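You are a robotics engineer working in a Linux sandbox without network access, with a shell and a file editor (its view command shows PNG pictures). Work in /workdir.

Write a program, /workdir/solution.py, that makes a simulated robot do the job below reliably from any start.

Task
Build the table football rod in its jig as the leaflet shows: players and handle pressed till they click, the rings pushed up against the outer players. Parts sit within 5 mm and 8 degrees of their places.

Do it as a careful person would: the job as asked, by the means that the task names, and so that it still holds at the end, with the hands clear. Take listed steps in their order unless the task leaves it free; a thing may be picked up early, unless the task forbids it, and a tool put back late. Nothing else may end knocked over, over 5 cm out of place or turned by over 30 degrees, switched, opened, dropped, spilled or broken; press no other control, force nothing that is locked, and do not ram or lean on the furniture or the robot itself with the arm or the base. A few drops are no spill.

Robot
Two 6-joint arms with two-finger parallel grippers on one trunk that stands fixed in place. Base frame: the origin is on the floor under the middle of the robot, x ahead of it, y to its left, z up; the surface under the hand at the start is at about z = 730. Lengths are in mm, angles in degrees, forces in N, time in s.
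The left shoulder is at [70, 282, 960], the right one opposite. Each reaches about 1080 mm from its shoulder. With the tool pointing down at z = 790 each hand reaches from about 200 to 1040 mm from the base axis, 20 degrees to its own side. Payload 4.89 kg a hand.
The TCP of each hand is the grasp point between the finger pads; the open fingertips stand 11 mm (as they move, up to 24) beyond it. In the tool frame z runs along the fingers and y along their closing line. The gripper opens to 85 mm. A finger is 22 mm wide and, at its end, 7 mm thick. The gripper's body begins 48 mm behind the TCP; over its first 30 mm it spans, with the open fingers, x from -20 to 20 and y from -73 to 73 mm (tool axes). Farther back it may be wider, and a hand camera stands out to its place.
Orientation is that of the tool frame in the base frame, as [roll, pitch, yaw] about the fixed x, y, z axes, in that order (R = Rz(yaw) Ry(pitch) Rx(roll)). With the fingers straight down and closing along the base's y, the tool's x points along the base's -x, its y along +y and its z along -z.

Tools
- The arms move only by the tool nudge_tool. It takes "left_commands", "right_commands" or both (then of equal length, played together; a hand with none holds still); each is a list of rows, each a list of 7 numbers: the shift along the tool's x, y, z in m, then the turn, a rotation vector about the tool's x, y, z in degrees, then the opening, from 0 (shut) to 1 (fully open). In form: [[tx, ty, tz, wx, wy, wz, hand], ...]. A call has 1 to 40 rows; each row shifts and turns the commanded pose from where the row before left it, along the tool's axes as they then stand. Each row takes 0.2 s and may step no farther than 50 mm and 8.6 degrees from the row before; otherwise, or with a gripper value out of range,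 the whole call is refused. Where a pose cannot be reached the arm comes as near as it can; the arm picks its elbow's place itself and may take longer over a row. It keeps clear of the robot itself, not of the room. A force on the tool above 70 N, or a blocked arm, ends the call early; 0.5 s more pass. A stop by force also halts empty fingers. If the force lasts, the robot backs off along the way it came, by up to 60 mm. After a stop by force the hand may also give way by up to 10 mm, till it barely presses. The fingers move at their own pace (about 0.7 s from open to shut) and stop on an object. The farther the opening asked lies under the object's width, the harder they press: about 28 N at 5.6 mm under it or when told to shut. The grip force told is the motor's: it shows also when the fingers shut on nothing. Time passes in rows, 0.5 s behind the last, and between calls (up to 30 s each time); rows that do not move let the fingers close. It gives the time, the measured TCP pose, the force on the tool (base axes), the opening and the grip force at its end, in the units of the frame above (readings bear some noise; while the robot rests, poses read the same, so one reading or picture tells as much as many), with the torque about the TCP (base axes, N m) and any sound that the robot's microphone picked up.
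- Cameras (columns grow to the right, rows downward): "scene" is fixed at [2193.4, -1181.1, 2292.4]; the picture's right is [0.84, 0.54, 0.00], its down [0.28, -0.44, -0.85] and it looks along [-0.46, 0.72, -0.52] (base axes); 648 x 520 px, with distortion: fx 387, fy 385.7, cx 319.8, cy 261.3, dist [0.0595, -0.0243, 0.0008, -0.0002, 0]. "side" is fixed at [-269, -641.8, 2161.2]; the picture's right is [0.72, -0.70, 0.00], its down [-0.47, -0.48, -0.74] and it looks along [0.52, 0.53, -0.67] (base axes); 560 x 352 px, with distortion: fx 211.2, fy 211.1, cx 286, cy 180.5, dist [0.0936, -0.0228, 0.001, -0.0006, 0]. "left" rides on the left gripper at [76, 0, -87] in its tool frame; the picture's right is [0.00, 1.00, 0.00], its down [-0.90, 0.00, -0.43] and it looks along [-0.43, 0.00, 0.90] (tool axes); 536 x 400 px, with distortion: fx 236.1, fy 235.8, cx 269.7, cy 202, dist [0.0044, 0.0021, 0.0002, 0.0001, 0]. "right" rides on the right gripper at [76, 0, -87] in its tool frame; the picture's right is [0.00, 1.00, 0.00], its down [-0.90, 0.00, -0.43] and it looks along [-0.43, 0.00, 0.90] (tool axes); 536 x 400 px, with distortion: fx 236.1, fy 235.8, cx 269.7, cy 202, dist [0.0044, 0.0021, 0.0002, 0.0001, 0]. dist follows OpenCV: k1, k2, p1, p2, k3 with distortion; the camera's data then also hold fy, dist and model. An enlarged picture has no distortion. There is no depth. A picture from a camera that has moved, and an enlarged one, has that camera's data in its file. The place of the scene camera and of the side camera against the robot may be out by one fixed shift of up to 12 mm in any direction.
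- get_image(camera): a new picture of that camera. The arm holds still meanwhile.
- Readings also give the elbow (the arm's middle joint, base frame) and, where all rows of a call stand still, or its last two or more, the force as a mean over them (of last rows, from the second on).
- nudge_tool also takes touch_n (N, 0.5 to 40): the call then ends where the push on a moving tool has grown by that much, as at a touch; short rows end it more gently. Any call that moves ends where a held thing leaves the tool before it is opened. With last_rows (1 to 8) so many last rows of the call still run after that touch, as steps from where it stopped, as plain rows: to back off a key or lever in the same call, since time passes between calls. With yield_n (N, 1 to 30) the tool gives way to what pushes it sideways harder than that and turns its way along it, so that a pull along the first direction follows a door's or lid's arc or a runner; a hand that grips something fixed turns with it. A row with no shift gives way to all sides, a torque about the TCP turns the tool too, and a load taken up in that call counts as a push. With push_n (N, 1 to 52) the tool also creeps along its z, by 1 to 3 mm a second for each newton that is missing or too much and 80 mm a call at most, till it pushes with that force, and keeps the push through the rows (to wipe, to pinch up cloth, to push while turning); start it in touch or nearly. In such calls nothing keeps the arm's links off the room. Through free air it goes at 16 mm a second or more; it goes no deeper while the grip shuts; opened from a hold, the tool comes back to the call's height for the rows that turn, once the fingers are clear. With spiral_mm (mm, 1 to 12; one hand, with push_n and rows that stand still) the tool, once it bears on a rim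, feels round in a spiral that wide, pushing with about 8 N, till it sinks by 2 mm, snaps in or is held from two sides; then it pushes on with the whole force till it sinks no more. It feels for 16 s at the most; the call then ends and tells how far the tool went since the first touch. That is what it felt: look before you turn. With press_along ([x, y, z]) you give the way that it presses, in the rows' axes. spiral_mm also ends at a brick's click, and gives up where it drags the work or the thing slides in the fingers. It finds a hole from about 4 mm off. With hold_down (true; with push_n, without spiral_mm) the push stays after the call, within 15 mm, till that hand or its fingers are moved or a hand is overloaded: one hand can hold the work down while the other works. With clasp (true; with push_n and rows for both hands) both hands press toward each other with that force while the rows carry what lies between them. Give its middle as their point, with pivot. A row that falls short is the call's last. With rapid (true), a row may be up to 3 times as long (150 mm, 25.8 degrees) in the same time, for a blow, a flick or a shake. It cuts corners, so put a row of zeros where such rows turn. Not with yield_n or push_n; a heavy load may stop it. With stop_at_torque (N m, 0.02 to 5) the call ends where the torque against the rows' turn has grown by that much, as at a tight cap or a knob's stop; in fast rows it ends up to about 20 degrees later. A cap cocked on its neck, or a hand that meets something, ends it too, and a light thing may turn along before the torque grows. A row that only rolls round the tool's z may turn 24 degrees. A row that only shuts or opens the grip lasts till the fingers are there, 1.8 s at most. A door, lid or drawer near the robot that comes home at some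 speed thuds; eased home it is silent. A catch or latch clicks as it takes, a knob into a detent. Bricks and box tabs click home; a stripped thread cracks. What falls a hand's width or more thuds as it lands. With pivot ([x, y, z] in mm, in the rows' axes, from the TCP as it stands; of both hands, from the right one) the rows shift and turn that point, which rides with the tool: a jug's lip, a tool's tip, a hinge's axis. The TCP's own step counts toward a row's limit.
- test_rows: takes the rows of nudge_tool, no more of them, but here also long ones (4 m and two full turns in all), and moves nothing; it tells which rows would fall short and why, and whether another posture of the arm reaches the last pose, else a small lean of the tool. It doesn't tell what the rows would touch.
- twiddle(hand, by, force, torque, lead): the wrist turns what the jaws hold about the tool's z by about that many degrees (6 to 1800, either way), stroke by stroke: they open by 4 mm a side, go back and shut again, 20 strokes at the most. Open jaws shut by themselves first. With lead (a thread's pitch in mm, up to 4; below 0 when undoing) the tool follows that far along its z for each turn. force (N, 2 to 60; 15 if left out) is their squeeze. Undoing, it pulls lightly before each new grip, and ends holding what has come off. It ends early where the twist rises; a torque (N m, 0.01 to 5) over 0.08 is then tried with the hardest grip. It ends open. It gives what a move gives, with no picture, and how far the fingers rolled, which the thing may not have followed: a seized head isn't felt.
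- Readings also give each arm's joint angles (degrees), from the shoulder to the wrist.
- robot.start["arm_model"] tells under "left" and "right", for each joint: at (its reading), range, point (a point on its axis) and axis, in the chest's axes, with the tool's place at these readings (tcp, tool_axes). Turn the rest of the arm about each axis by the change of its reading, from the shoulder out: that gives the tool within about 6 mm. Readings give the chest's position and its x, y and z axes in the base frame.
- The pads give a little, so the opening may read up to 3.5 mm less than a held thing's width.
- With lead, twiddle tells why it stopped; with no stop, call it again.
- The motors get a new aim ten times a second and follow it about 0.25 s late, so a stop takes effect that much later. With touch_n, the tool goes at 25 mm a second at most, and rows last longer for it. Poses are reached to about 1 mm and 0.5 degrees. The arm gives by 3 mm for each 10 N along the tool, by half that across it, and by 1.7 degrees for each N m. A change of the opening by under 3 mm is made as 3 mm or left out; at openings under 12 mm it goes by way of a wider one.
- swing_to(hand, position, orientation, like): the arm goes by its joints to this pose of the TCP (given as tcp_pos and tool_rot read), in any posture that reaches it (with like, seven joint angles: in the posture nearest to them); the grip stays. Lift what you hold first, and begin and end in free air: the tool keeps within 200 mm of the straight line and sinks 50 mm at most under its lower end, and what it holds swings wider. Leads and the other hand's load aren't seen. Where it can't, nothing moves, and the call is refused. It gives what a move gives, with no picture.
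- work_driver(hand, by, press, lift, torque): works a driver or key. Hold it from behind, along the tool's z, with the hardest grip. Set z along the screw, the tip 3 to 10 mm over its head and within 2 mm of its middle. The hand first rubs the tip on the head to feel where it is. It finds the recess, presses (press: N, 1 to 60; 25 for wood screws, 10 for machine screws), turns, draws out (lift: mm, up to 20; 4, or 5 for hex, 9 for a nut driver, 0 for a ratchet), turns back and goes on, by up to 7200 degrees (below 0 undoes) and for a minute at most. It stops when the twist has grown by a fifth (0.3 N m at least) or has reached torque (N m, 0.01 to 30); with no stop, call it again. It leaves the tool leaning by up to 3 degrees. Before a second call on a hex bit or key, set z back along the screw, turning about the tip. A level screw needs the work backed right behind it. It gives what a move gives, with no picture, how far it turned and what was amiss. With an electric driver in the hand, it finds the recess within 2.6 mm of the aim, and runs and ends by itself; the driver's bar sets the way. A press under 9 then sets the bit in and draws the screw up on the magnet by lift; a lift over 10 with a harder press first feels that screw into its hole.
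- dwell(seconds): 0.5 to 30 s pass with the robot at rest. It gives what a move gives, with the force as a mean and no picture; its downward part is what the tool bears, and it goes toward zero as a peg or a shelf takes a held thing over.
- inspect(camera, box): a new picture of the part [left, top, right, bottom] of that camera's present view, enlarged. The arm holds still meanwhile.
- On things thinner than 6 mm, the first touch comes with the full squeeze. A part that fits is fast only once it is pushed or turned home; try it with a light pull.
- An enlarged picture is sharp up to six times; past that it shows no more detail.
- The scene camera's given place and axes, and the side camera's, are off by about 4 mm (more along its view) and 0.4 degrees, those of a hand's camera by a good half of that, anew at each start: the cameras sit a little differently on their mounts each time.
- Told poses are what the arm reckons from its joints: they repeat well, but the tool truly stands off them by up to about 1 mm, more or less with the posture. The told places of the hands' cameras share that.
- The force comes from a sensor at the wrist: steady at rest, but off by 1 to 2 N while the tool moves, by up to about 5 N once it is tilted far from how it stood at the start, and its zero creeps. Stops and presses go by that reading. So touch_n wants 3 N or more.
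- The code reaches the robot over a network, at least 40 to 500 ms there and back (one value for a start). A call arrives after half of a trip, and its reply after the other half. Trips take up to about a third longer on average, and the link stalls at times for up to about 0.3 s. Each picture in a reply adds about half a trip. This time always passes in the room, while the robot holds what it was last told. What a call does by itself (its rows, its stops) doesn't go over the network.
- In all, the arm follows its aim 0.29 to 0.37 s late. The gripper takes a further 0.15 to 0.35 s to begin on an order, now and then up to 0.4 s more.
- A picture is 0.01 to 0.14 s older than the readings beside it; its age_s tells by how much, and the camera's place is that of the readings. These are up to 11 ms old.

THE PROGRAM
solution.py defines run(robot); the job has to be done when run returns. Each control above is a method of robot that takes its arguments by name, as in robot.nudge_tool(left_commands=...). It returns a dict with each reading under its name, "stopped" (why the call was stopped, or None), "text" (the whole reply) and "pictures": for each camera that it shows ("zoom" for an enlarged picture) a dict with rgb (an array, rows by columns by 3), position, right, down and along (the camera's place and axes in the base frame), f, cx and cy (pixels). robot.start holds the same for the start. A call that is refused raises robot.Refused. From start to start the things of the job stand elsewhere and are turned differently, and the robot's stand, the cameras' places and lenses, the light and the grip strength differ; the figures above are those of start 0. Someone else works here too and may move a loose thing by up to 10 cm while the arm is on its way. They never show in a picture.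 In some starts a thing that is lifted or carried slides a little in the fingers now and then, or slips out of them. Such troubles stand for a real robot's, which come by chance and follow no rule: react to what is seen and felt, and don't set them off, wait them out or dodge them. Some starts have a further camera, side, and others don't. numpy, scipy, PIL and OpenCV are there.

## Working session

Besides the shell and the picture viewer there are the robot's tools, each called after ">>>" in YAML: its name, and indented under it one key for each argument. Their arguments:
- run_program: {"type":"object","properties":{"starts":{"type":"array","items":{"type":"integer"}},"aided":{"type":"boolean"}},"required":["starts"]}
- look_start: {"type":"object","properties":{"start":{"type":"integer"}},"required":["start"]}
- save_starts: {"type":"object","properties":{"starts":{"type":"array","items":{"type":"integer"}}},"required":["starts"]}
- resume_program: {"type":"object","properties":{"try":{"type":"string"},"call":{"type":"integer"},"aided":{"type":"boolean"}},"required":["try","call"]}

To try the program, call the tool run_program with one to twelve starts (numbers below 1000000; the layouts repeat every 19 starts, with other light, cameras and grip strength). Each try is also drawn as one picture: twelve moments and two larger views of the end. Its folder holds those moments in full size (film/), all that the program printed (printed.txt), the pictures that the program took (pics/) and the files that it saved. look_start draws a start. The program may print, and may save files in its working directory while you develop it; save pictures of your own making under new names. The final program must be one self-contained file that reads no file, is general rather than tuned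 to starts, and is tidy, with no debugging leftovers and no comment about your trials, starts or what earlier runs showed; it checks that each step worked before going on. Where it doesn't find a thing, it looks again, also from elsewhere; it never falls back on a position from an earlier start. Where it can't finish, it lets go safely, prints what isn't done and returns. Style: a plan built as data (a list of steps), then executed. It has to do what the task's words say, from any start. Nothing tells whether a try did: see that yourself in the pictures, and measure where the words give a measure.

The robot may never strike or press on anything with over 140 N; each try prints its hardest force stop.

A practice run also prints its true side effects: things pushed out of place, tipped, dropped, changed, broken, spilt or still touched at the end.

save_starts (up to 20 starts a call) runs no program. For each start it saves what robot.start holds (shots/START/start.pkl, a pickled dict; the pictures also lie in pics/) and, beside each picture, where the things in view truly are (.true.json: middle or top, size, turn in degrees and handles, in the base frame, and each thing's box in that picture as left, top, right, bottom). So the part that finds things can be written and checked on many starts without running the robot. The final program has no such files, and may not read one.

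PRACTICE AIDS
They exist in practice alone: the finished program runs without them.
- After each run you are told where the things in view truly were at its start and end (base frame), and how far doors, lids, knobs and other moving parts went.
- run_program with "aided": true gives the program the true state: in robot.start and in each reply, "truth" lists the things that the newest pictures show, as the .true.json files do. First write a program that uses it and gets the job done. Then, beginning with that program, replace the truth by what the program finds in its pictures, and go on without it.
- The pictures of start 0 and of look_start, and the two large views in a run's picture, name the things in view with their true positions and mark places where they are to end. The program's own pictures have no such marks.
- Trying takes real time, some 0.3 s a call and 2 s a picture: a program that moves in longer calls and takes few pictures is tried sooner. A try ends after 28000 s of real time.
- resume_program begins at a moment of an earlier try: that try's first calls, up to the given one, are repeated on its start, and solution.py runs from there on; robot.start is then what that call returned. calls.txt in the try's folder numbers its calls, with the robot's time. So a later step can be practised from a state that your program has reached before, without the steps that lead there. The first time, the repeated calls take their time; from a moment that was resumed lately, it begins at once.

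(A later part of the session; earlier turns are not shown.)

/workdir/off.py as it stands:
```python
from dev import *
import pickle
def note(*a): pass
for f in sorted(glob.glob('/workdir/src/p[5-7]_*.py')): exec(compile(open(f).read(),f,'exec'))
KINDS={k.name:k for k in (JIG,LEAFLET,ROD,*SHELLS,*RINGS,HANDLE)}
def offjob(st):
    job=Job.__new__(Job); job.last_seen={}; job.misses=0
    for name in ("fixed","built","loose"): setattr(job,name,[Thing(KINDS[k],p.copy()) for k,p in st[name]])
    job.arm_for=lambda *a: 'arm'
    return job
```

```bash
cd /workdir && cat src/p3_sight.py src/p4_parts.py src/p5_arm.py src/p7_plan.py
```

```text
# ------------------------------------------------------------------ spotting things by their colours

class TopView:
    """The colour shares on a level plane, averaged over the pictures so that moving shadows and glints fade."""

    CORNER, SIZE, CELL = np.array([100.0, -860.0]), (520, 800), 2.0

    def __init__(self, pictures, height):
        summed, total = defaultdict(float), 0.0
        cells = np.moveaxis(np.indices(np.array(self.SIZE) // 4), 0, -1) * 4 + 1.5
        spots = np.dstack([cells * self.CELL + self.CORNER, np.full(cells.shape[:2], height)])
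        for picture in pictures:
            steepness = unit(picture.pose[:3, 3] - spots)[..., 2]
            seen = steepness > 0.5
            seen[seen] = picture.sees(spots[seen])
            weight = cv2.erode(seen.astype(np.uint8), np.ones((2, 2))) * steepness ** 6
            pixels, weight = (cv2.resize(np.float32(a), self.SIZE[::-1]) for a in (picture.project(spots), weight))
            total += weight
            for colour in picture.colours:
                summed[colour] += weight * picture.share(colour, pixels)
        total = np.where(total > 0.01, total, np.nan)    # NaN where no picture shows the plane
        self.height, self.shares = height, {colour: share / total for colour, share in summed.items()}

    def at(self, colour, points):
        cells = np.clip(np.rint((points[:, :2] - self.CORNER) / self.CELL), 0, np.subtract(self.SIZE, 1)).astype(int)
        return self.shares[colour][cells[:, 0], cells[:, 1]]

    def table(self):
        """The cells within the outline of the green top."""
        green = cv2.morphologyEx(np.uint8(self.shares["green"] > 0.7), cv2.MORPH_OPEN, np.ones((13, 13)))
        return cv2.fillConvexPoly(green, cv2.convexHull(cv2.findNonZero(green)), 1) > 0 if green.any() else green > 0

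    def mean(self, colour, cells, points, yaw=0.0):
        """The mean share at the points of a thing that stands turned by `yaw` at each of the cells; NaN if unseen."""
        shifts = np.rint(points @ level((0, 0, 0), yaw)[:2, :2].T / self.CELL).astype(int) @ (self.SIZE[1], 1)
        values = self.shares[colour].take((cells @ (self.SIZE[1], 1))[:, None] + shifts, mode="clip")
        count = np.isfinite(values).sum(1)
        return np.where(count >= 0.5 * len(points), np.nansum(values, 1) / np.maximum(count, 1), np.nan)

    def spot(self, looks, yaws, least, within):
        """Where the looks fit, as (score, pose) pairs from the best down. A look is a colour, the points that have it,
        and groups of points that don't."""
        anchor = looks[0][1].mean(0)
        cells = np.argwhere((self.shares[looks[0][0]] > 0.3) & within)
        cells = cells[(cells % max(1, int(np.sqrt(len(cells) / 6000))) == 0).all(1)]
        scores = np.zeros((len(cells), len(yaws)))
        for k, yaw in enumerate(yaws):
            for colour, inside, outsides in looks:
                there, *around = (self.mean(colour, cells, points - anchor, yaw) for points in (inside, *outsides))
                scores[:, k] += np.nan_to_num(there - np.fmax.reduce([np.zeros(len(cells)), *around])) / len(looks)
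        found, best = [], scores.max(1)
        while len(cells) and best.max() > least:
            k = best.argmax()
            pose = level([*cells[k] * self.CELL + self.CORNER, self.height], yaws[scores[k].argmax()])
            found.append((best[k], pose @ frame([*-anchor, 0])))
            best[np.linalg.norm(cells - cells[k], axis=1) * self.CELL < 25] = 0
        return found


def fit_looks(pictures, looks, start, spreads):
    """The plane near `start` on which the looks fit best, leaning as it may, and their score there."""
    chance, states = np.random.default_rng(0), np.zeros((1, 6))

    def share(colour, points):
        placed = carry(start, states[:, None, :3] + points @ turns.transpose(0, 2, 1)[:, :2])
        in_view = [p.sees(carry(start, points @ np.eye(2, 3))).any() + 0.01 for p in pictures]
        return np.average([p.share(colour, p.project(placed)).mean(1) for p in pictures], 0, in_view)

    for scale in (1.6, 0.7, 0.4, 0.25, 0.15, 0.1):
        states = np.repeat(states, 3200 // len(states), axis=0)
        states += chance.normal(size=states.shape) * spreads * scale * chance.random((len(states), 1)) ** 0.5
        turns = Rotation.from_euler("xyz", states[:, 3:], degrees=True).as_matrix()
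        scores = np.zeros(len(states))
        for colour, inside, outsides in looks:
            around = np.max([np.zeros(len(states)), *(share(colour, points) for points in outsides)], axis=0)
            scores += (share(colour, inside) - around) / len(looks)
        best = np.argsort(-scores)[:40]
        states = states[best]
    return start @ frame(states[0, :3], turn_of(turns[best[0]])), scores.max()


def patch(xs, ys, counts=(4, 4)):
    return np.array([(x, y) for x in np.linspace(*xs, counts[0]) for y in np.linspace(*ys, counts[1])])


def block(colour, xs, half, ends=True):
    """The look of a block of one colour with less of it at its sides, and beyond its ends."""
    inner = (xs[0] + 3, xs[1] - 3)
    count = int(np.clip((xs[1] - xs[0]) // 8, 3, 30))
    outsides = [patch(inner, (y, y), (count, 1)) for y in (-half - 8, half + 8)]
    outsides += [patch((x, x), (4 - half, half - 4), (1, 5)) for x in (xs[0] - 9, xs[1] + 9) if ends]
    return colour, patch(inner, (3 - half, half - 3), (count, 5)), outsides


def flat_ring_looks(colour, bore, radius):
    spokes = np.stack([np.cos(np.arange(12) * np.pi / 6), np.sin(np.arange(12) * np.pi / 6)], 1)
    return [(colour, spokes * (bore + radius) / 2, np.split(spokes * (radius + 9), 4))]


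def shell_looks(front):
    stripe, chest = patch((26, 29), (-10, 10), (2, 5)), patch((35, 39), (-12, 12), (2, 5))
    return [block("red", (0, 22), 16.9, ends=False), block("white", (-20, 0), 13.9), block("red", (-47.6, -31.8), 9.9),
            block("black", (-64, -47.6), 12), ("red", chest, [patch((52, 58), (-6, 6), (2, 3))]),
            ("red", chest, [stripe]) if front else ("red", stripe, [])]


def rod_looks(bare):
    """`bare` is how much of each end has the plain table on both sides."""
    def line(first, last, y=0):
        return patch((first, last), (y, y), (10, 1))

    ends = ((bare - 300, -292), (300 - bare, 292))
    return [("other", line(-190, 190), []),
            *[("other", line(*end), [line(*end, y) for y in (-16, 16)]) for end in ends],
            *[("other", line(286 * s, 296 * s), [line(304 * s, 314 * s)]) for s in (-1, 1)]]


def jig_looks():
    inside = [patch((-62, 58), (-212, 212), (2, 12)), patch((-40, 40), (-212, 212), (4, 2)), patch((0, 0), (-140, 140))]
    sides = [patch((x, x), (-212, 212), (1, 12)) for x in (-86, 82)]
    ends = [patch((-62, 58), (y, y)) for y in (-237, 237)]
    return [("wood", np.vstack(inside), sides + ends), *[("green", side, [np.vstack(inside)]) for side in sides]]


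def leaflet_looks():
    return [("other", patch((8, 20), (-200, 200), (2, 20)), [patch((-6, -12), (-200, 200), (2, 20))]),
            *[("other", patch((6, 16), (185 * s, 203 * s)), [patch((0, 10), (218 * s, 232 * s))]) for s in (-1, 1)],
            ("white", patch((8, 60), (-200, 200), (4, 20)), [])]


# ------------------------------------------------------------------ the things of the job

@dataclass(eq=False)
class Kind:
    name: str
    shape: Shape
    looks: tuple = ()
    count: int = 1
    length: float = 0.0
    radius: float = 0.0       # of a part that is round about its x
    grips: tuple = ()         # x and z of the fingertips, and the width between them
    squeeze: float = 0.0      # the opening asked for while it is held
    flat_looks: tuple = ()    # of a ring that lies on its face

    def rolled(self, by=0):
        """The part's pose about its long axis."""
        return frame(turn=(by, 0, 0)) @ frame((0, 0, 0 if self.radius else -7))

    def middle(self, pose):
        return pose @ inverse(self.rolled())


@dataclass(eq=False)
class Thing:
    kind: Kind
    pose: np.ndarray


def ring(name, colour, count, bore, profile, grip, squeeze=0.0):
    half, radius = np.max(profile, axis=0)
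    return Kind(name, ring_shape(bore, profile), [block(colour, (-half, half), radius)], count, 2 * half, radius,
                (grip,), squeeze, flat_ring_looks(colour, bore, radius))


KNEES, HIPS, CHEST, HEAD = (-34, 2.5, 20.7), (-15, 2.7, 27.9), (20, 3, 33.9), (57, 2.5, 18.6)
PEG, STRIPE = ("red", patch((-11, -9.5), (-0.7, 0.7)), 10), ("white", patch((26, 29), (-11, 11)), 7)
JIG = Kind("jig", jig_shape(), jig_looks())
LEAFLET = Kind("leaflet", leaflet_shape(), leaflet_looks())
BACK = Kind("back shell", shell_shape(False), shell_looks(False), 3, 128, grips=(HIPS, CHEST))
FRONT = Kind("front shell", shell_shape(True), shell_looks(True), 3, 128, grips=(HIPS, KNEES, HEAD))
ROD = Kind("rod", rod_shape(), rod_looks(bare=100), 1, 600, 8,
           (*product((0, 15, 30, 45), (-10, -5), (16,)), (0, -3, 16)))
SPACER = ring("spacer", "white", 2, 9.2, bevelled(15.07, 6.06), (5.5, -7, 30))
BUFFER = ring("buffer", "black", 2, 8.5, [(3.5 * k - 14, 16 + k % 2) for k in range(9)], (0, -8, 33.5), squeeze=29.5)
BEARING = ring("bearing", "blue", 1, 9.2, bevelled(18.05, 10.06), (2, -9, 36))
HANDLE = Kind("handle", handle_shape(), [block("brown", (-50, 50), 16), block("brown", (-50, 50), 16, ends=False)],
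              1, 100, 16, ((15, -8, 31.8), (15, -4, 31.8)))
RINGS, SHELLS = (SPACER, BUFFER, BEARING), (BACK, FRONT)
ROD_PLACE = level((GROOVE, -COLLARS, AXIS), -90)


def on_rod(y):
    """The place of a ring or the handle; its x points away from the middle."""
    return level((GROOVE, y, AXIS), np.copysign(90, y))


def missing(kind, things):
    return kind.count - sum(thing.kind is kind for thing in things)


# ------------------------------------------------------------------ finding the parts

def mark_shown(pictures, colour, pose, mark, height):
    """How well each picture shows a colour at the points of a small mark on a part, give or take a little."""
    marks = patch((-1.5, 1.5), (-1.5, 1.5))[:, None] + mark
    points = carry(pose, np.dstack([marks, np.full(marks.shape[:2], height)]))
    shares = [p.share(colour, p.project(points), plain=True) * p.sees(points) for p in pictures]
    return [share.mean(1).max() for share in shares]


def own_colour(kind, pictures, pose, hiders):
    """How much a round part at this pose shows its own colour, in the picture where it is lit best."""
    edges, shares = kind.shape.edges, []
    points, normals = carry(pose, edges[:, :3]), unit(edges[:, 6:9] + edges[:, 9:12]) @ pose[:3, :3].T
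    for picture in pictures:
        shown = (dot(unit(picture.pose[:3, 3] - points), normals) > 0.6) & picture.sees(points, hiders)
        share = picture.share(kind.looks[0][0], picture.project(points[None]), plain=True)[0, shown]
        shares.append(share.sum() / (len(share) + 3))
    return max(shares)


def identify(pictures, kind, guess, loose, hiders):
    """Like `locate`, with the support raised or lowered by what the colours tell: a shell's peg or stripe shows
    which face is up, the collars show which way round the rod lies, and the other parts are of one colour."""
    pose, support = locate(pictures, kind, guess, loose, hiders)
    if kind in SHELLS:
        colour, mark, rise = PEG if kind is BACK else STRIPE
        shown = np.mean(mark_shown(pictures, colour, pose, mark, 7 + np.copysign(rise, pose[2, 2])))
        return pose, support + pose[2, 2] * np.interp(shown, (0.2, 0.6), (-0.12, 0.12))
    if kind is ROD:
        shown = max(mark_shown(pictures, "black", pose, patch((-19.25, 19.25), (-5, 5), (2, 4)) - (COLLARS, 0), 8))
        return pose, support + np.interp(shown, (0.2, 0.45), (-0.3, 0))
    shown = own_colour(kind, pictures, pose, hiders)
    return pose, support + np.interp(shown, (0, 0.15, 0.55, 0.85), (-0.3, 0, 0, 0.15))


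def best_turn(pictures, kind, guess, turns, loose, hiders):
    """The best match, as pose and support, with the guess turned by each of the yaws."""
    return max((identify(pictures, kind, guess @ level((0, 0, 0), turn), loose, hiders) for turn in turns),
               key=lambda match: match[1])


def covered(kind, pose, things):
    """Whether the middle of a thing lies over or under one of the things."""
    points = carry(pose, [(x, y, 0) for x in np.array([-0.3, 0, 0.3]) * kind.length for y in (-7, 0, 7)])
    return blocked(points + (0, 0, 60), points - (0, 0, 60), things).mean() > 0.2


def sighting(kind):
    """The height above the table and the yaws at which a kind is sought, and the least score of its looks."""
    return ((28, np.arange(45, 136), 0.65) if kind is ROD else
            (12, np.arange(0, 360, 5), 0.5) if kind in SHELLS else (20, np.arange(0, 180, 10), 0.22))


def nearest_pictures(pictures, pose, count):
    ends = carry(pose, [(-15, 0, 0), (0, 0, 0), (15, 0, 0)])
    return sorted((p for p in pictures if p.sees(ends).all()), key=lambda p: distance(p.pose, pose))[:count]


def recognise(kind, pictures, spot, hiders):
    """The best match, as pose and support, for a part that lies about where its colours were spotted."""
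    if not pictures:
        return spot, 0.0
    turns = (0, 90) if kind in RINGS else (0, 180) if kind.radius else (0,)
    loose = (6, 4, 2, 0, 0, 1 if kind is ROD else 10 if kind.radius else 4)
    return best_turn(pictures, kind, raised(spot, -12 * (kind in SHELLS)), turns, loose, hiders)


def find_parts(pictures, table, within, known):
    """The parts that the pictures show lying the usual way up, apart from the known things."""
    views = {height: TopView(pictures, table + height) for height in (12, 20, 28)}
    found = []
    for group in ((ROD,), SHELLS, (BEARING, BUFFER), (SPACER,), (HANDLE,)):
        wanted, hiders, spots, matches = sum(missing(kind, known) for kind in group), known + found, [], []
        for kind in group if wanted else ():
            height, yaws, least = sighting(kind)
            spots += [(score, kind, pose) for score, pose in views[height].spot(kind.looks, yaws, least, within)]
        for score, kind, spot in sorted(spots, key=lambda spot: -spot[0]):
            if len(matches) < wanted + 3 and not covered(kind, spot, hiders[1:] + [thing for _, thing in matches]):
                pose, support = recognise(kind, nearest_pictures(pictures, spot, 2), spot, hiders)
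                if support > 0.3:
                    matches.append((score + support, Thing(kind, pose)))
        for _, thing in sorted(matches, key=lambda match: -match[0]):
            if missing(thing.kind, known + found) and not covered(thing.kind, thing.pose, (known + found)[1:]):
                found.append(thing)
    return found


def postures(kind):
    """The ways that a part may have come to rest: its looks, each with the poses that it may have on their plane."""
    if kind in SHELLS:
        return [(kind.looks[:-1], [kind.rolled(by) for by in range(0, 360, 45)])]
    if kind in RINGS:
        leaning = [level((0, 0, 0), yaw) @ frame(turn=(0, -45, 0)) for yaw in range(0, 360, 60)]
        return [(kind.looks, [level((0, 0, 0), yaw) for yaw in range(0, 180, 36)] + leaning),
                (kind.flat_looks, [frame((0, 0, -down), (0, -90, 0)) for down in (0, 6)])]
    if kind is ROD:
        return [(rod_looks(bare=30), [level((0, 0, z), yaw) @ frame(turn=(0, pitch, 0))
                                      for z, yaw, pitch in product((-10, 0, 10), (0, 180), (-1.5, 0, 1.5))])]
    return [(kind.looks, [level((0, 0, 0), yaw) for yaw in (0, 180)])]


def stray_spots(kind, views, within):
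    """Where the colours of a part show, however it lies, from the likeliest place down."""
    _, yaws, least = sighting(kind)
    spots, apart = [], []
    for (looks, _), view in product(postures(kind), views):
        spots += view.spot(looks, yaws, 0.6 * least, within)
    for _, pose in sorted(spots, key=lambda spot: -spot[0]):
        if all(distance(pose, other) > 55 for other in apart):
            apart.append(pose)
    return apart


def make_out(kind, pictures, spot, known):
    """The best match, as pose and support, for a part that lies anyhow near a spot and is none of the known things."""
    def possible(match):
        points = carry(match[0], kind.shape.points())
        return np.mean(blocked(points, points, known) | (points[:, 2] < known[0].pose[2, 3])) < 0.25

    for picture in pictures:
        picture.fade([picture.gripper], 0)
        picture.fade(known[1:], 0.5)
    spreads, loose = (((12, 25, 12, 0, 0.7, 3), (3, 3, 5, 0, 1, 0.5)) if kind is ROD else
                      ((30, 30, 12, 8, 12, 120), (3, 3, 4, 0, 12, 12) if kind in RINGS else (3, 2, 4, 14, 5, 3)))
    matches = []
    for looks, poses in postures(kind):
        plane, score = fit_looks(pictures, looks, spot, spreads)
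        note("   looks", kind.name, plane, score)
        plane = level(plane[:3, 3], yaw_of(plane)) if kind in RINGS else plane
        matches += [identify(pictures, kind, plane @ pose, loose, known) for pose in poses if score > 0.15]
    for count, scale in ((5, 0.8), (2, 0.4)):
        best = sorted(filter(possible, matches), key=lambda match: match[1])[-count:]
        matches = [identify(pictures, kind, pose, np.multiply(loose, scale), known) for pose, _ in best]
    return max(filter(possible, matches), key=lambda match: match[1], default=(spot, 0.0))


# ------------------------------------------------------------------ holding the parts

@dataclass
class Hold:
    tool: np.ndarray       # in the part's axes
    width: float
    cost: float
    direct: bool = True    # whether the part can go to its place in this hold


def grip_pose(grip, yaw=0, tilt=0):
    """The tool in a part's axes."""
    x, z, width = grip
    return backed(tool_pose((x, 0, z + 11 * abs(np.sin(np.radians(tilt)))), yaw, tilt), fingertip(width))


def holds(kind):
    flips = (0, 180) if kind in (*SHELLS, ROD) else (0,)
    for (rank, tilt), (order, grip), flip in product(enumerate((0, 15, -12, 30)), enumerate(kind.grips), flips):
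        yield Hold(grip_pose(grip, flip, tilt), grip[2], 8 * rank + 2 * order + flip / 180)
    if kind in RINGS:
        yield Hold(grip_pose((7.5 - kind.length / 2, -17, kind.grips[0][2]), 0, 57), kind.grips[0][2], 40)
    for roll, tilt, flip in product((0, 180, 90, -90), (0, -15, -30), flips) if kind in SHELLS else ():
        for order, grip in enumerate(((-10, 10, 14), (35, 10, 14)) if roll % 180 else (HIPS, CHEST, KNEES, HEAD)):
            yield Hold(kind.middle(np.eye(4)) @ kind.rolled(roll) @ grip_pose(grip, flip, tilt), grip[2],
                       80 + 2 * order - tilt, direct=False)


def ways_to_take(thing, target):
    """The tool's poses on a part, with their holds, from the plainest to the most awkward."""
    kind, ways = thing.kind, []
    lean = np.radians(12 * (kind is ROD))    # away from the leaflet behind it
    rolls = range(0, 360, 12) if kind.radius else (0, 12, -12)
    for hold, end, roll in product(holds(kind), (0, 180) if kind in RINGS else (0,), rolls):
        tool = kind.middle(thing.pose) @ level((0, 0, 0), end) @ kind.rolled(roll) @ hold.tool
        slant = angle(tool[:3, 2], np.array([np.sin(lean), 0, -np.cos(lean)]))
        if slant < 46:
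            ways.append((slant + hold.cost + angle(tool[:3, 1], (target @ hold.tool)[:3, 1]) / 30, tool, hold))
    return [(tool, hold) for _, tool, hold in sorted(ways, key=lambda way: way[0])]


# ------------------------------------------------------------------ an arm

class Trouble(Exception):
    """Something did not go as planned."""


class Arm:
    def __init__(self, robot, side, last_seen):
        start, self.last_seen = robot.start, last_seen
        self.robot, self.side, self.outward = robot, side, 1 if side == "left" else -1
        self.base = np.add(start["arm_model"][side]["point"][0][:2], start["chest position"][:2])
        self.opening, self.clicks = 85.0, 0
        self.load = None          # what the fingers hold, in the tool's axes
        self.least_width = 0.0    # under this the load is gone
        self.way = []             # the tool's poses from where the load can be left up into free air
        self.jig = None           # where this arm finds the jig
        self.mount = np.eye(4)
        self.read(start)
        self.aim = self.pose      # where the tool stands but for the chance error of each move
        self.camera = Picture(start["pictures"][side], self.mount, None)
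        self.camera.told = inverse(self.pose) @ self.camera.told

    def read(self, reply):
        self.pose = frame(reply[self.side + "_tcp_pos"])
        self.pose[:3, :3] = Rotation.from_euler("xyz", reply[self.side + "_tool_rot"], degrees=True).as_matrix()
        self.width, self.force = reply[self.side + "_grip_width"], np.array(reply[self.side + "_wrist_force"])
        self.clicks += "snap" in reply["text"] or "click" in reply["text"]

    def held(self):
        """The load where it is now, as a list."""
        return [Thing(self.load.kind, self.pose @ self.load.pose)] if self.load else []

    def look(self, at=None, span=0.0):
        """A picture, or an enlarged one of the `span` mm around a point."""
        if at is None:
            data = self.robot.get_image(camera=self.side)["pictures"][self.side]
        else:
            point = carry(inverse(self.pose), at)
            half = span * self.camera.focal * (1, 0.75) / np.linalg.norm(point - self.camera.pose[:3, 3])
            middle = np.clip(self.camera.project(point), half, self.camera.rgb.shape[1::-1] - half)
            box = [int(edge) for edge in (*(middle - half), *(middle + half))]
            data = self.robot.inspect(camera=self.side, box=box)["pictures"]["zoom"]
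        return Picture(data, self.mount, Thing(Kind("gripper", gripper_shape(self.width)), self.pose))

    def bearing(self, pose):
        return np.degrees(np.arctan2(*(pose[:2, 3] - self.base)[::-1]))

    def heading(self, pose):
        """The tool's yaw, counted the way that the wrist can turn."""
        return self.bearing(pose) + (yaw_of(pose) - self.bearing(pose) + 180) % 360 - 180

    def reach(self, pose):
        return np.linalg.norm(pose[:2, 3] - self.base)

    def rows(self, poses, step=45.0, turn=7.5):
        """Rows through the poses in straight lines that bend only to keep away from the shoulder."""
        rows, last = [], self.aim
        for start, goal in zip([self.aim, *poses], poses):
            swing, shift = self.heading(goal) - self.heading(start), goal[:3, 3] - start[:3, 3]
            rest = turn_of(inverse(start) @ frame(turn=(0, 0, -swing)) @ goal)
            count = int(max(np.linalg.norm(shift) / step, (abs(swing) + np.linalg.norm(rest)) / turn)) + 1
            for share in np.arange(1, count + 1) / count:
                pose = frame(turn=(0, 0, swing * share)) @ start @ frame(turn=rest * share)
                pose[:3, 3] = start[:3, 3] + shift * share
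                nearest = min(self.reach(start), self.reach(goal), 330)
                pose[:2, 3] = self.base + (pose[:2, 3] - self.base) * max(1, nearest / self.reach(pose))
                rows.append(self.row(inverse(last) @ pose))
                last = pose
        return rows

    def row(self, change):
        return np.r_[change[:3, 3] / 1000, turn_of(change), self.opening / 85].tolist()

    def can_reach(self, poses):
        rows = self.rows(poses, step=300, turn=60)
        try:
            return "fall short" not in self.robot.test_rows(**{self.side + "_commands": rows})["text"]
        except self.robot.Refused:
            return False

    def play(self, rows, **options):
        """Runs the rows and tells whether they were stopped."""
        for first in range(0, len(rows), 40):
            reply = self.robot.nudge_tool(**{self.side + "_commands": rows[first:first + 40]}, **options)
            self.read(reply)
            for row in rows[first:first + 40]:
                self.aim = self.aim @ frame(np.multiply(row[:3], 1000), row[3:6])
            miss = inverse(self.aim) @ self.pose
            trust = 1 if reply["stopped"] or not slight(miss, 1.3) else 0.35
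            self.aim = self.aim @ frame(miss[:3, 3] * trust, turn_of(miss) * trust)
            for thing in self.held():
                self.last_seen[thing.kind] = thing.pose
                if self.width < self.least_width:
                    self.load, self.opening = None, self.least_width + 13
                    raise Trouble(f"the {thing.kind.name} slipped out of the fingers")
            if reply["stopped"]:
                return True
        return False

    def go(self, *poses, within=1.3):
        """Moves through free air, then makes up for what is left over."""
        for _ in range(3):
            if self.play(self.rows(poses)):
                raise Trouble(f"the {self.side} arm was stopped on its way")
            poses = poses[-1:]
            if slight(inverse(self.pose) @ poses[0], within):
                return
        if distance(self.pose, poses[0]) > within + 2:
            raise Trouble(f"the {self.side} arm falls short")

    def feel(self, *poses, force=6.0, step=2.0):
        """Moves slowly through the poses and tells whether the tool met something on the way."""
        return self.play(self.rows(poses, step) + [self.row(np.eye(4))] * 2, touch_n=force)

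    def press(self, direction, limit=42.0, most=21.0):
        """Presses on by small steps till a click or the limit, eases off again and tells whether it clicked."""
        step, clicks, before, steps = self.pose[:3, :3].T @ direction * 1.5, self.clicks, self.force, 0
        while self.clicks == clicks and (before - self.force) @ direction < limit and 1.5 * steps < most:
            self.play([self.row(frame(step))])
            steps += 1
        while (before - self.force) @ direction > 4 and steps:
            self.play([self.row(frame(-step))])
            steps -= 1
        return self.clicks > clicks

    def grip(self, opening):
        """Sets the fingers, anew where a stop has halted them."""
        self.opening = opening
        for _ in range(3):
            if not self.play([self.row(np.eye(4))]):
                return

    def close_in(self, tool, kind):
        if self.feel(tool, step=5) and distance(self.pose, tool) > 3:
            raise Trouble(f"the fingers met something on their way to the {kind.name}")

    def grasp(self, kind, tool, hold):
        """Moves the open fingers onto a part and shuts them."""
        self.close_in(tool, kind)
        x, _, z = (inverse(self.pose) @ tool)[:3, 3]
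        self.grip(kind.squeeze)
        if kind.squeeze:
            self.play([self.row(np.eye(4))] * 2)
        self.least_width = kind.squeeze + 0.6 if kind.squeeze else hold.width - 3.5
        note("grasp", self.side, self.pose, self.width, "hold", hold.tool, hold.cost)
        if not self.least_width < self.width < hold.width + 2.5:
            self.grip(hold.width + 10)
            raise Trouble(f"the fingers missed the {kind.name}")
        self.load = Thing(kind, frame((x, 0, z)) @ inverse(hold.tool))

    def release(self):
        self.load = None
        self.grip(self.width + 10)


# ------------------------------------------------------------------ the plan

@dataclass
class Step:
    text: str
    action: object
    kind: Kind = None
    place: np.ndarray = None    # in the jig's axes
    vital: bool = True          # whether the later steps need it


PLAYERS = tuple(zip(("left", "middle", "right"), NESTS))
PLAN = [
    Step("find the jig and the parts", Job.survey),
    *(Step(f"lay the {name} back shell", Job.lay, BACK, level((0, y, PEDESTAL))) for name, y in PLAYERS),
    Step("lay the rod", Job.lay, ROD, ROD_PLACE),
    *(step for name, y in PLAYERS for step in (
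        Step(f"lay the {name} front shell", Job.lay, FRONT, level((0, y, AXIS))),
        Step(f"press the {name} player shut", Job.press, FRONT, level((0, y, AXIS)), vital=False))),
    Step("thread the left spacer", Job.thread, SPACER, on_rod(213)),
    Step("thread the left buffer", Job.thread, BUFFER, on_rod(233)),
    Step("thread the right spacer", Job.thread, SPACER, on_rod(-213)),
    Step("thread the right buffer", Job.thread, BUFFER, on_rod(-233)),
    Step("thread the bearing", Job.thread, BEARING, on_rod(-257)),
    Step("put the handle on", Job.thread, HANDLE, on_rod(-335)),
    Step("press the handle home", Job.push_up, HANDLE, on_rod(-335), vital=False),
    Step("push the right rings up", Job.push_up, BEARING, on_rod(-257), vital=False),
    Step("push the left rings up", Job.push_up, BUFFER, on_rod(233), vital=False),
]
ATTEMPTS = 5


def attempt(text, action, *arguments):
    try:
        action(*arguments)
        return True
    except Exception as trouble:
        print(f"Trouble in '{text}': {trouble}")
        return False


def carry_out(job, step):
    """Does one step, recovering and trying again where something goes wrong."""
    for _ in range(ATTEMPTS):
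        note("STEP", step.text)
        if attempt(step.text, step.action, job, step.kind, step.place):
            return True
        if not attempt("recover", job.recover):
            attempt("recover", job.recover)
    return False


def run(robot):
    job, undone = Job(robot), []
    for step in PLAN:
        if any(earlier.vital for earlier in undone) or not carry_out(job, step):
            undone.append(step)
    for arm in job.arms.values():
        attempt("clear the hands", job.park, arm)
    print("Not done: " + "; ".join(step.text for step in undone) if undone else "The rod is built.")
```

```bash
cd /workdir && grep -E '^(rod|enter|load handle|STEP|step)' runs/050_start306/notes.txt | tail -100 | cut -c1-220; cat t31.py; cat rp.py
```

```text
STEP thread the right spacer
rod (-0.4 0.8 -0.0 | 0.0 -0.0 -0.0) 0.93
enter 0 0 (11.8 0.8 0.5 | 0.0 -0.1 0.2) [-0.3 -0.4 0.0]
STEP thread the right buffer
rod (-0.6 1.9 0.0 | 0.0 -0.0 -0.0) 0.99
enter 0 0 (12.1 0.1 0.7 | 0.1 0.2 -0.0) [-0.6 -0.3 0.6]
STEP thread the bearing
rod (-0.7 0.2 -0.0 | 0.0 -0.0 -0.0) 0.72
enter 0 0 (1.5 -0.1 -0.7 | 0.1 0.1 -0.1) [-0.3 -2.2 0.5]
rod (-1.4 -0.1 -0.0 | 0.0 -0.0 -0.0) 0.73
enter 0 1.50 (1.2 0.5 -1.0 | 0.2 -0.3 0.5) [-0.3 -1.7 0.1]
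rod (-3.1 2.2 -0.0 | 0.0 -0.0 -0.0) 0.78
enter 0 -1.50 (12.1 0.3 0.8 | -0.3 0.1 -0.0) [0.2 -0.4 0.6]
STEP put the handle on
load handle (-0.5 0.2 -0.4 | 0.0 -0.4 -0.3) 0.97 wide (-0.4 0.2 -1.4 | 0.0 -0.5 -0.3) 0.97
rod (-2.7 -0.1 -0.0 | 0.0 -0.0 -0.0) 0.89
enter 0 0 (0.4 0.1 -0.2 | -0.2 -0.2 0.3) [0.0 -1.4 0.4]
load handle (0.0 0.2 -0.3 | -0.0 -0.2 -0.1) 0.97 wide (0.1 0.2 -1.3 | -0.0 -0.1 -0.1) 0.97
rod (-2.5 0.0 -0.0 | 0.0 -0.0 -0.0) 0.84
enter 0 1.50 (0.3 0.5 -1.1 | 0.3 0.0 -0.1) [0.1 -1.6 -0.3]
load handle (0.2 -0.1 -0.3 | -0.0 -0.0 -0.1) 0.97 wide (0.3 -0.1 -0.9 | 0.0 0.1 -0.1) 0.97
rod (-2.6 -0.6 -0.0 | 0.0 -0.0 -0.0) 0.78
enter 0 -1.50 (0.0 0.1 0.9 | -0.2 -0.3 -0.1) [-0.9 -2.0 -0.1]
load handle (0.1 -0.1 -0.1 | -0.0 0.1 0.0) 0.97 wide (0.1 -0.1 -0.2 | -0.0 0.1 0.0) 0.97
rod (-2.5 0.2 0.0 | 0.0 -0.0 -0.0) 0.92
enter 1 0 (0.1 1.3 -0.3 | -0.2 -0.0 -0.1) [-0.1 -1.7 0.2]
load handle (0.0 0.1 -0.2 | 0.0 -0.1 0.0) 0.97 wide (0.1 0.1 -1.1 | -0.0 0.0 -0.0) 0.97
rod (-2.4 0.0 -0.0 | 0.0 -0.0 -0.0) 0.97
enter -1 0 (-0.1 -0.8 0.4 | 0.3 0.2 -0.1) [-0.9 -2.1 0.3]
load handle (0.0 -0.2 0.0 | 0.0 0.1 -0.0) 0.97 wide (-0.0 -0.2 0.4 | 0.0 0.2 0.0) 0.97
rod (-3.5 0.8 0.0 | 0.0 -0.0 -0.0) 0.80
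enter 0 3 (-0.9 0.2 -3.6 | -0.1 -0.3 -0.0) [-0.8 -2.3 0.1]
load handle (0.2 0.2 -0.2 | 0.0 -0.1 -0.0) 0.98 wide (0.2 0.2 -0.5 | 0.0 -0.1 -0.0) 0.98
rod (-3.2 -0.2 0.0 | 0.0 -0.0 -0.0) 0.87
enter 0 -3 (-1.0 -0.3 3.6 | -0.2 0.2 0.5) [-0.2 -2.1 0.3]
load handle (-0.1 0.1 0.0 | 0.0 0.0 0.0) 0.97 wide (-0.1 0.1 -0.0 | 0.0 0.0 0.0) 0.97
rod (-2.5 -0.8 -0.0 | 0.0 -0.0 -0.0) 0.93
enter 1 2 (-0.3 1.6 -1.8 | 0.3 0.2 -0.0) [-0.5 -1.3 0.0]
load handle (-0.2 -0.2 -0.2 | 0.0 -0.1 0.1) 0.97 wide (-0.6 -0.2 1.8 | -0.0 -5.0 0.1) 0.77
rod (-2.5 0.2 -0.0 | 0.0 -0.0 -0.0) 0.86
enter 1 -2 (0.2 1.0 2.0 | -0.2 -0.1 -0.1) [-0.6 -1.7 0.6]
load handle (0.2 -0.3 0.0 | 0.0 0.0 0.1) 0.97 wide (-0.3 -0.2 2.1 | -0.0 -4.9 0.1) 0.77
rod (-2.6 0.1 -0.0 | 0.0 -0.0 -0.0) 0.93
enter -1 2 (0.0 -1.7 -2.2 | -0.2 -0.1 -0.3) [-0.2 -1.4 0.6]
load handle (0.1 0.4 -0.0 | 0.0 0.0 -0.1) 0.97 wide (0.1 0.4 -0.0 | -0.0 0.1 -0.1) 0.97
rod (-2.4 1.9 0.0 | 0.0 -0.0 -0.0) 0.89
enter -1 -2 (0.1 -0.8 2.2 | 0.4 -0.3 0.4) [-0.6 -1.9 0.4]
load handle (0.0 -0.0 -0.1 | -0.0 -0.0 0.1) 0.97 wide (0.0 -0.0 -0.2 | 0.0 0.0 0.1) 0.97
rod (-2.6 0.2 -0.0 | 0.0 -0.0 -0.0) 0.77
enter 0 4.50 (-0.2 0.0 -4.3 | -0.1 -0.1 -0.2) [-0.6 -1.1 -0.1]
STEP put the handle on
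load handle (-0.2 0.1 -0.1 | 0.0 0.3 0.1) 0.97 wide (-0.2 0.1 -0.5 | 0.0 0.5 0.1) 0.97
rod (-2.9 -0.4 0.0 | 0.0 -0.0 -0.0) 0.94
enter 0 0 (-0.2 0.5 -0.3 | 0.1 0.1 0.0) [-0.3 -1.8 0.7]
load handle (0.1 -0.2 -0.2 | -0.0 0.0 0.0) 0.98 wide (0.1 -0.2 -0.5 | -0.0 0.1 -0.0) 0.98
rod (-3.2 -0.0 0.0 | 0.0 -0.0 -0.0) 0.86
enter 0 1.50 (-0.6 -0.4 -1.5 | -0.3 -0.1 0.0) [-0.3 -1.7 0.4]
load handle (0.1 0.2 -0.1 | 0.0 0.0 -0.1) 0.98 wide (0.1 0.2 -0.4 | -0.0 0.1 -0.1) 0.98
rod (-2.5 0.3 -0.0 | 0.0 -0.0 -0.0) 0.97
enter 0 -1.50 (0.1 0.5 1.9 | 0.2 -0.2 0.1) [0.0 -2.2 -0.1]
load handle (-0.3 -0.1 -0.1 | 0.0 0.0 -0.0) 0.97 wide (-0.3 -0.1 -0.2 | 0.0 0.1 -0.0) 0.97
rod (-3.3 -0.0 -0.0 | 0.0 -0.0 -0.0) 0.86
enter 1 0 (-0.7 0.6 -0.3 | -0.2 0.2 -0.3) [-0.8 -2.5 0.0]
load handle (0.2 -0.1 -0.1 | -0.0 0.0 -0.0) 0.97 wide (0.3 -0.1 -0.3 | -0.0 0.0 -0.0) 0.97
rod (-2.6 0.3 -0.0 | 0.0 -0.0 -0.0) 0.81
enter -1 0 (0.1 -1.1 0.3 | -0.2 -0.2 0.2) [0.3 -1.9 0.6]
load handle (0.6 -0.0 -0.0 | 0.0 0.0 -0.0) 0.97 wide (0.6 0.0 -0.2 | -0.0 0.1 -0.0) 0.97
rod (-3.4 0.1 0.0 | 0.0 -0.0 -0.0) 0.82
enter 0 3 (-1.7 0.5 -3.2 | 0.2 0.1 -0.3) [0.1 -1.8 0.2]
load handle (-0.5 0.2 0.0 | 0.0 -0.0 -0.1) 0.98 wide (-0.5 0.2 0.1 | 0.0 -0.0 -0.1) 0.98
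rod (-2.4 1.4 0.0 | 0.0 -0.0 -0.0) 0.84
enter 0 -3 (0.1 -0.4 3.0 | -0.3 -0.0 0.3) [0.0 -1.6 -0.8]
load handle (-0.2 -0.1 0.0 | -0.0 0.1 0.0) 0.97 wide (-0.2 -0.1 -0.0 | -0.0 0.1 0.0) 0.97
rod (-3.6 -0.3 0.0 | 0.0 -0.0 -0.0) 0.86
enter 1 2 (-1.1 1.7 -1.9 | 0.2 0.0 -0.2) [-0.2 -2.1 -0.1]
load handle (0.0 0.0 -0.1 | 0.0 -0.1 -0.1) 0.98 wide (0.0 0.0 -0.2 | 0.0 -0.1 -0.1) 0.98
rod (-3.5 0.2 -0.0 | 0.0 -0.0 -0.0) 0.72
enter 1 -2 (-0.9 1.2 1.6 | 0.2 -0.1 -0.1) [-0.2 -1.6 -0.3]
load handle (-0.5 -0.0 0.0 | -0.0 0.0 0.0) 0.98 wide (-0.5 -0.0 -0.0 | -0.0 0.1 0.0) 0.98
rod (-3.7 -0.2 -0.0 | 0.0 -0.0 -0.0) 0.77
enter -1 2 (-0.5 -1.5 -1.6 | -0.3 -0.0 0.4) [-0.4 -2.1 0.2]
load handle (0.7 0.2 -0.0 | -0.0 0.0 -0.1) 0.98 wide (0.7 0.2 -0.1 | 0.0 0.0 -0.1) 0.98
rod (-2.4 -0.1 -0.0 | 0.0 -0.0 -0.0) 0.82
enter -1 -2 (-0.1 -1.1 2.6 | 0.2 -0.1 -0.1) [0.0 -1.8 -0.3]
load handle (-0.1 -0.4 0.1 | -0.0 0.0 0.1) 0.97 wide (-0.6 -0.3 2.4 | -0.0 -5.5 0.1) 0.65
rod (-3.3 1.0 -0.0 | 0.0 -0.0 -0.0) 0.87
enter 0 4.50 (-1.1 0.1 -4.5 | -0.3 -0.1 -0.2) [0.2 -2.0 -0.8]
STEP put the handle on
load handle (0.5 -0.0 -0.3 | 0.0 0.1 -0.2) 0.96 wide (0.6 -0.0 -1.1 | -0.0 0.3 -0.2) 0.96
rod (-2.8 -0.7 0.0 | 0.0 -0.0 -0.0) 0.83
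enter 0 0 (-0.5 0.2 -0.8 | 0.0 -0.2 0.3) [0.6 -2.4 0.1]
load handle (-0.6 0.2 -0.2 | -0.0 -0.0 -0.1) 0.97 wide (-0.5 0.3 -1.0 | 0.0 0.1 -0.1) 0.97
rod (-3.5 -0.4 0.0 | 0.0 -0.0 -0.0) 0.85
enter 0 1.50 (-1.0 -0.0 -0.8 | 0.0 0.1 -0.1) [0.3 -2.6 -0.2]
load handle (-0.0 -0.2 -0.2 | -0.0 -0.0 -0.0) 0.97 wide (0.0 -0.2 -0.7 | -0.0 0.1 -0.0) 0.97
rod (-2.7 1.3 0.0 | 0.0 -0.0 -0.0) 0.92
enter 0 -1.50 (12.1 0.7 1.0 | 0.0 -0.3 -0.1) [0.4 -1.2 0.3]
STEP press the handle home
STEP push the right rings up
STEP push the left rings up
from off import *
from rp import Run
import rp
def variants(pics,kind,guess,hid):
    tight=np.array([1.5,.6,.3,0,.4,.4]); wide=tight*(4,1,14,0,12,1)
    out=[locate(pics,kind,guess,s,hid) for s in (tight,wide,wide+(0,0.4,0,7,0,0),tight+(0,0.4,0,7,0,0))]
    return ' | '.join('%s %.2f'%(np.round(six(inverse(guess)@p),1),s) for p,s in out)
d='runs/047_start203/pics/'
M=np.eye(4); cal=[getpic(d+f'{n:03}_right.png',M) for n in (38,41,44,47)]
j,s=locate(cal,JIG,level((505.6,-40,729.7)),(2.5,2.5,0,.1,.1,.5),loose_mount=(2.5,2.5,2.5,.4,.4,.4)); print(six(j),s,six(M))
for a,g in ((239,KNEES),(246,KNEES),(296,KNEES),(328,KNEES),(360,KNEES),(385,KNEES),(417,HIPS)):
    pics=[getpic(d+f'{a}_right.png',M,g[2]+2),getpic(d+f'{a+1}_zoom.png',M,g[2]+2)]
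    tool=pics[0].gripper.pose
    print(a,variants(pics,FRONT,tool@inverse(grip_pose(g,180)),[]))
n=0
for run in sorted(glob.glob('runs/03[89]_start*')):
    if not os.path.exists(run+'/log.pkl'): continue
    r=Run(run[5:])
    for i,e in enumerate(r.log):
        if e['by']=='find_load' and 'shell' in e['kind'] and e['loose'][0]==1.5:
            pics,kind,guess,loose,hid=r.args(i); print(run[-7:],kind.name[:4],variants(pics,kind,guess,hid))
from dev import *
import pickle
KINDS={k.name:k for k in (JIG,LEAFLET,BACK,FRONT,ROD,SPACER,BUFFER,BEARING,HANDLE)}
class Run:
    def __init__(s,name):
        s.dir=glob.glob(f'runs/{name}*')[0]; s.log=pickle.load(open(s.dir+'/log.pkl','rb'))
        s.files=[(f,json.load(open(f))) for f in sorted(glob.glob(s.dir+'/pics/*.json')) if 'true' not in f]
    def pic(s,rec):
        told,centre,mount,tool,w=rec
        c=[f for f,j in s.files if np.abs(np.array(j['position'])-told[:3,3]).max()<.01 and abs(j['cx']-centre[0])<.01 and abs(j['cy']-centre[1])<.01]
        p=Picture(vis.load(c[-1].replace('.json','.png')),mount.copy(),Thing(Kind('g',gripper_shape(w)),tool)); p.path=c[-1]; return p
    def args(s,i):
        e=s.log[i]; return [s.pic(r) for r in e['pics']],KINDS[e['kind']],e['guess'],e['loose'],[Thing(KINDS[k],T) for k,T in e['hiders']]
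    def list(s,by=None):
        for i,e in enumerate(s.log):
            if e['by'] not in ('recognise','<genexpr>','find_jig','calibrate') and (by is None or e['by'] in by): print(i,e['by'],e['kind'],os.path.basename(s.pic(e['pics'][0]).path),six(inverse(e['guess'])@e['out'][0]),round(e['out'][1],2))
    def show(s,i,scale=1.5,more=()):
        pics,kind,guess,loose,hid=s.args(i); p=pics[0]
        im=cv2.resize((255*(p.rgb/255.)**.7).astype(np.uint8),None,fx=scale,fy=scale,interpolation=cv2.INTER_CUBIC)
        for j,col in zip((i,*more),((0,255,255),(255,255,0),(255,0,255))):
            _,kind,_,_,hid=s.args(j)
            a,b=p.visible_edges(Thing(kind,s.log[j]['out'][0]),hid)
            for u,v in zip(p.project(a*.8+b*.2),p.project(a*.2+b*.8)):
                f=lambda q: tuple(int(round(c*16)) for c in ((q+.5)*scale-.5))
                cv2.line(im,f(u),f(v),col,1,cv2.LINE_AA,4)
        return im
```

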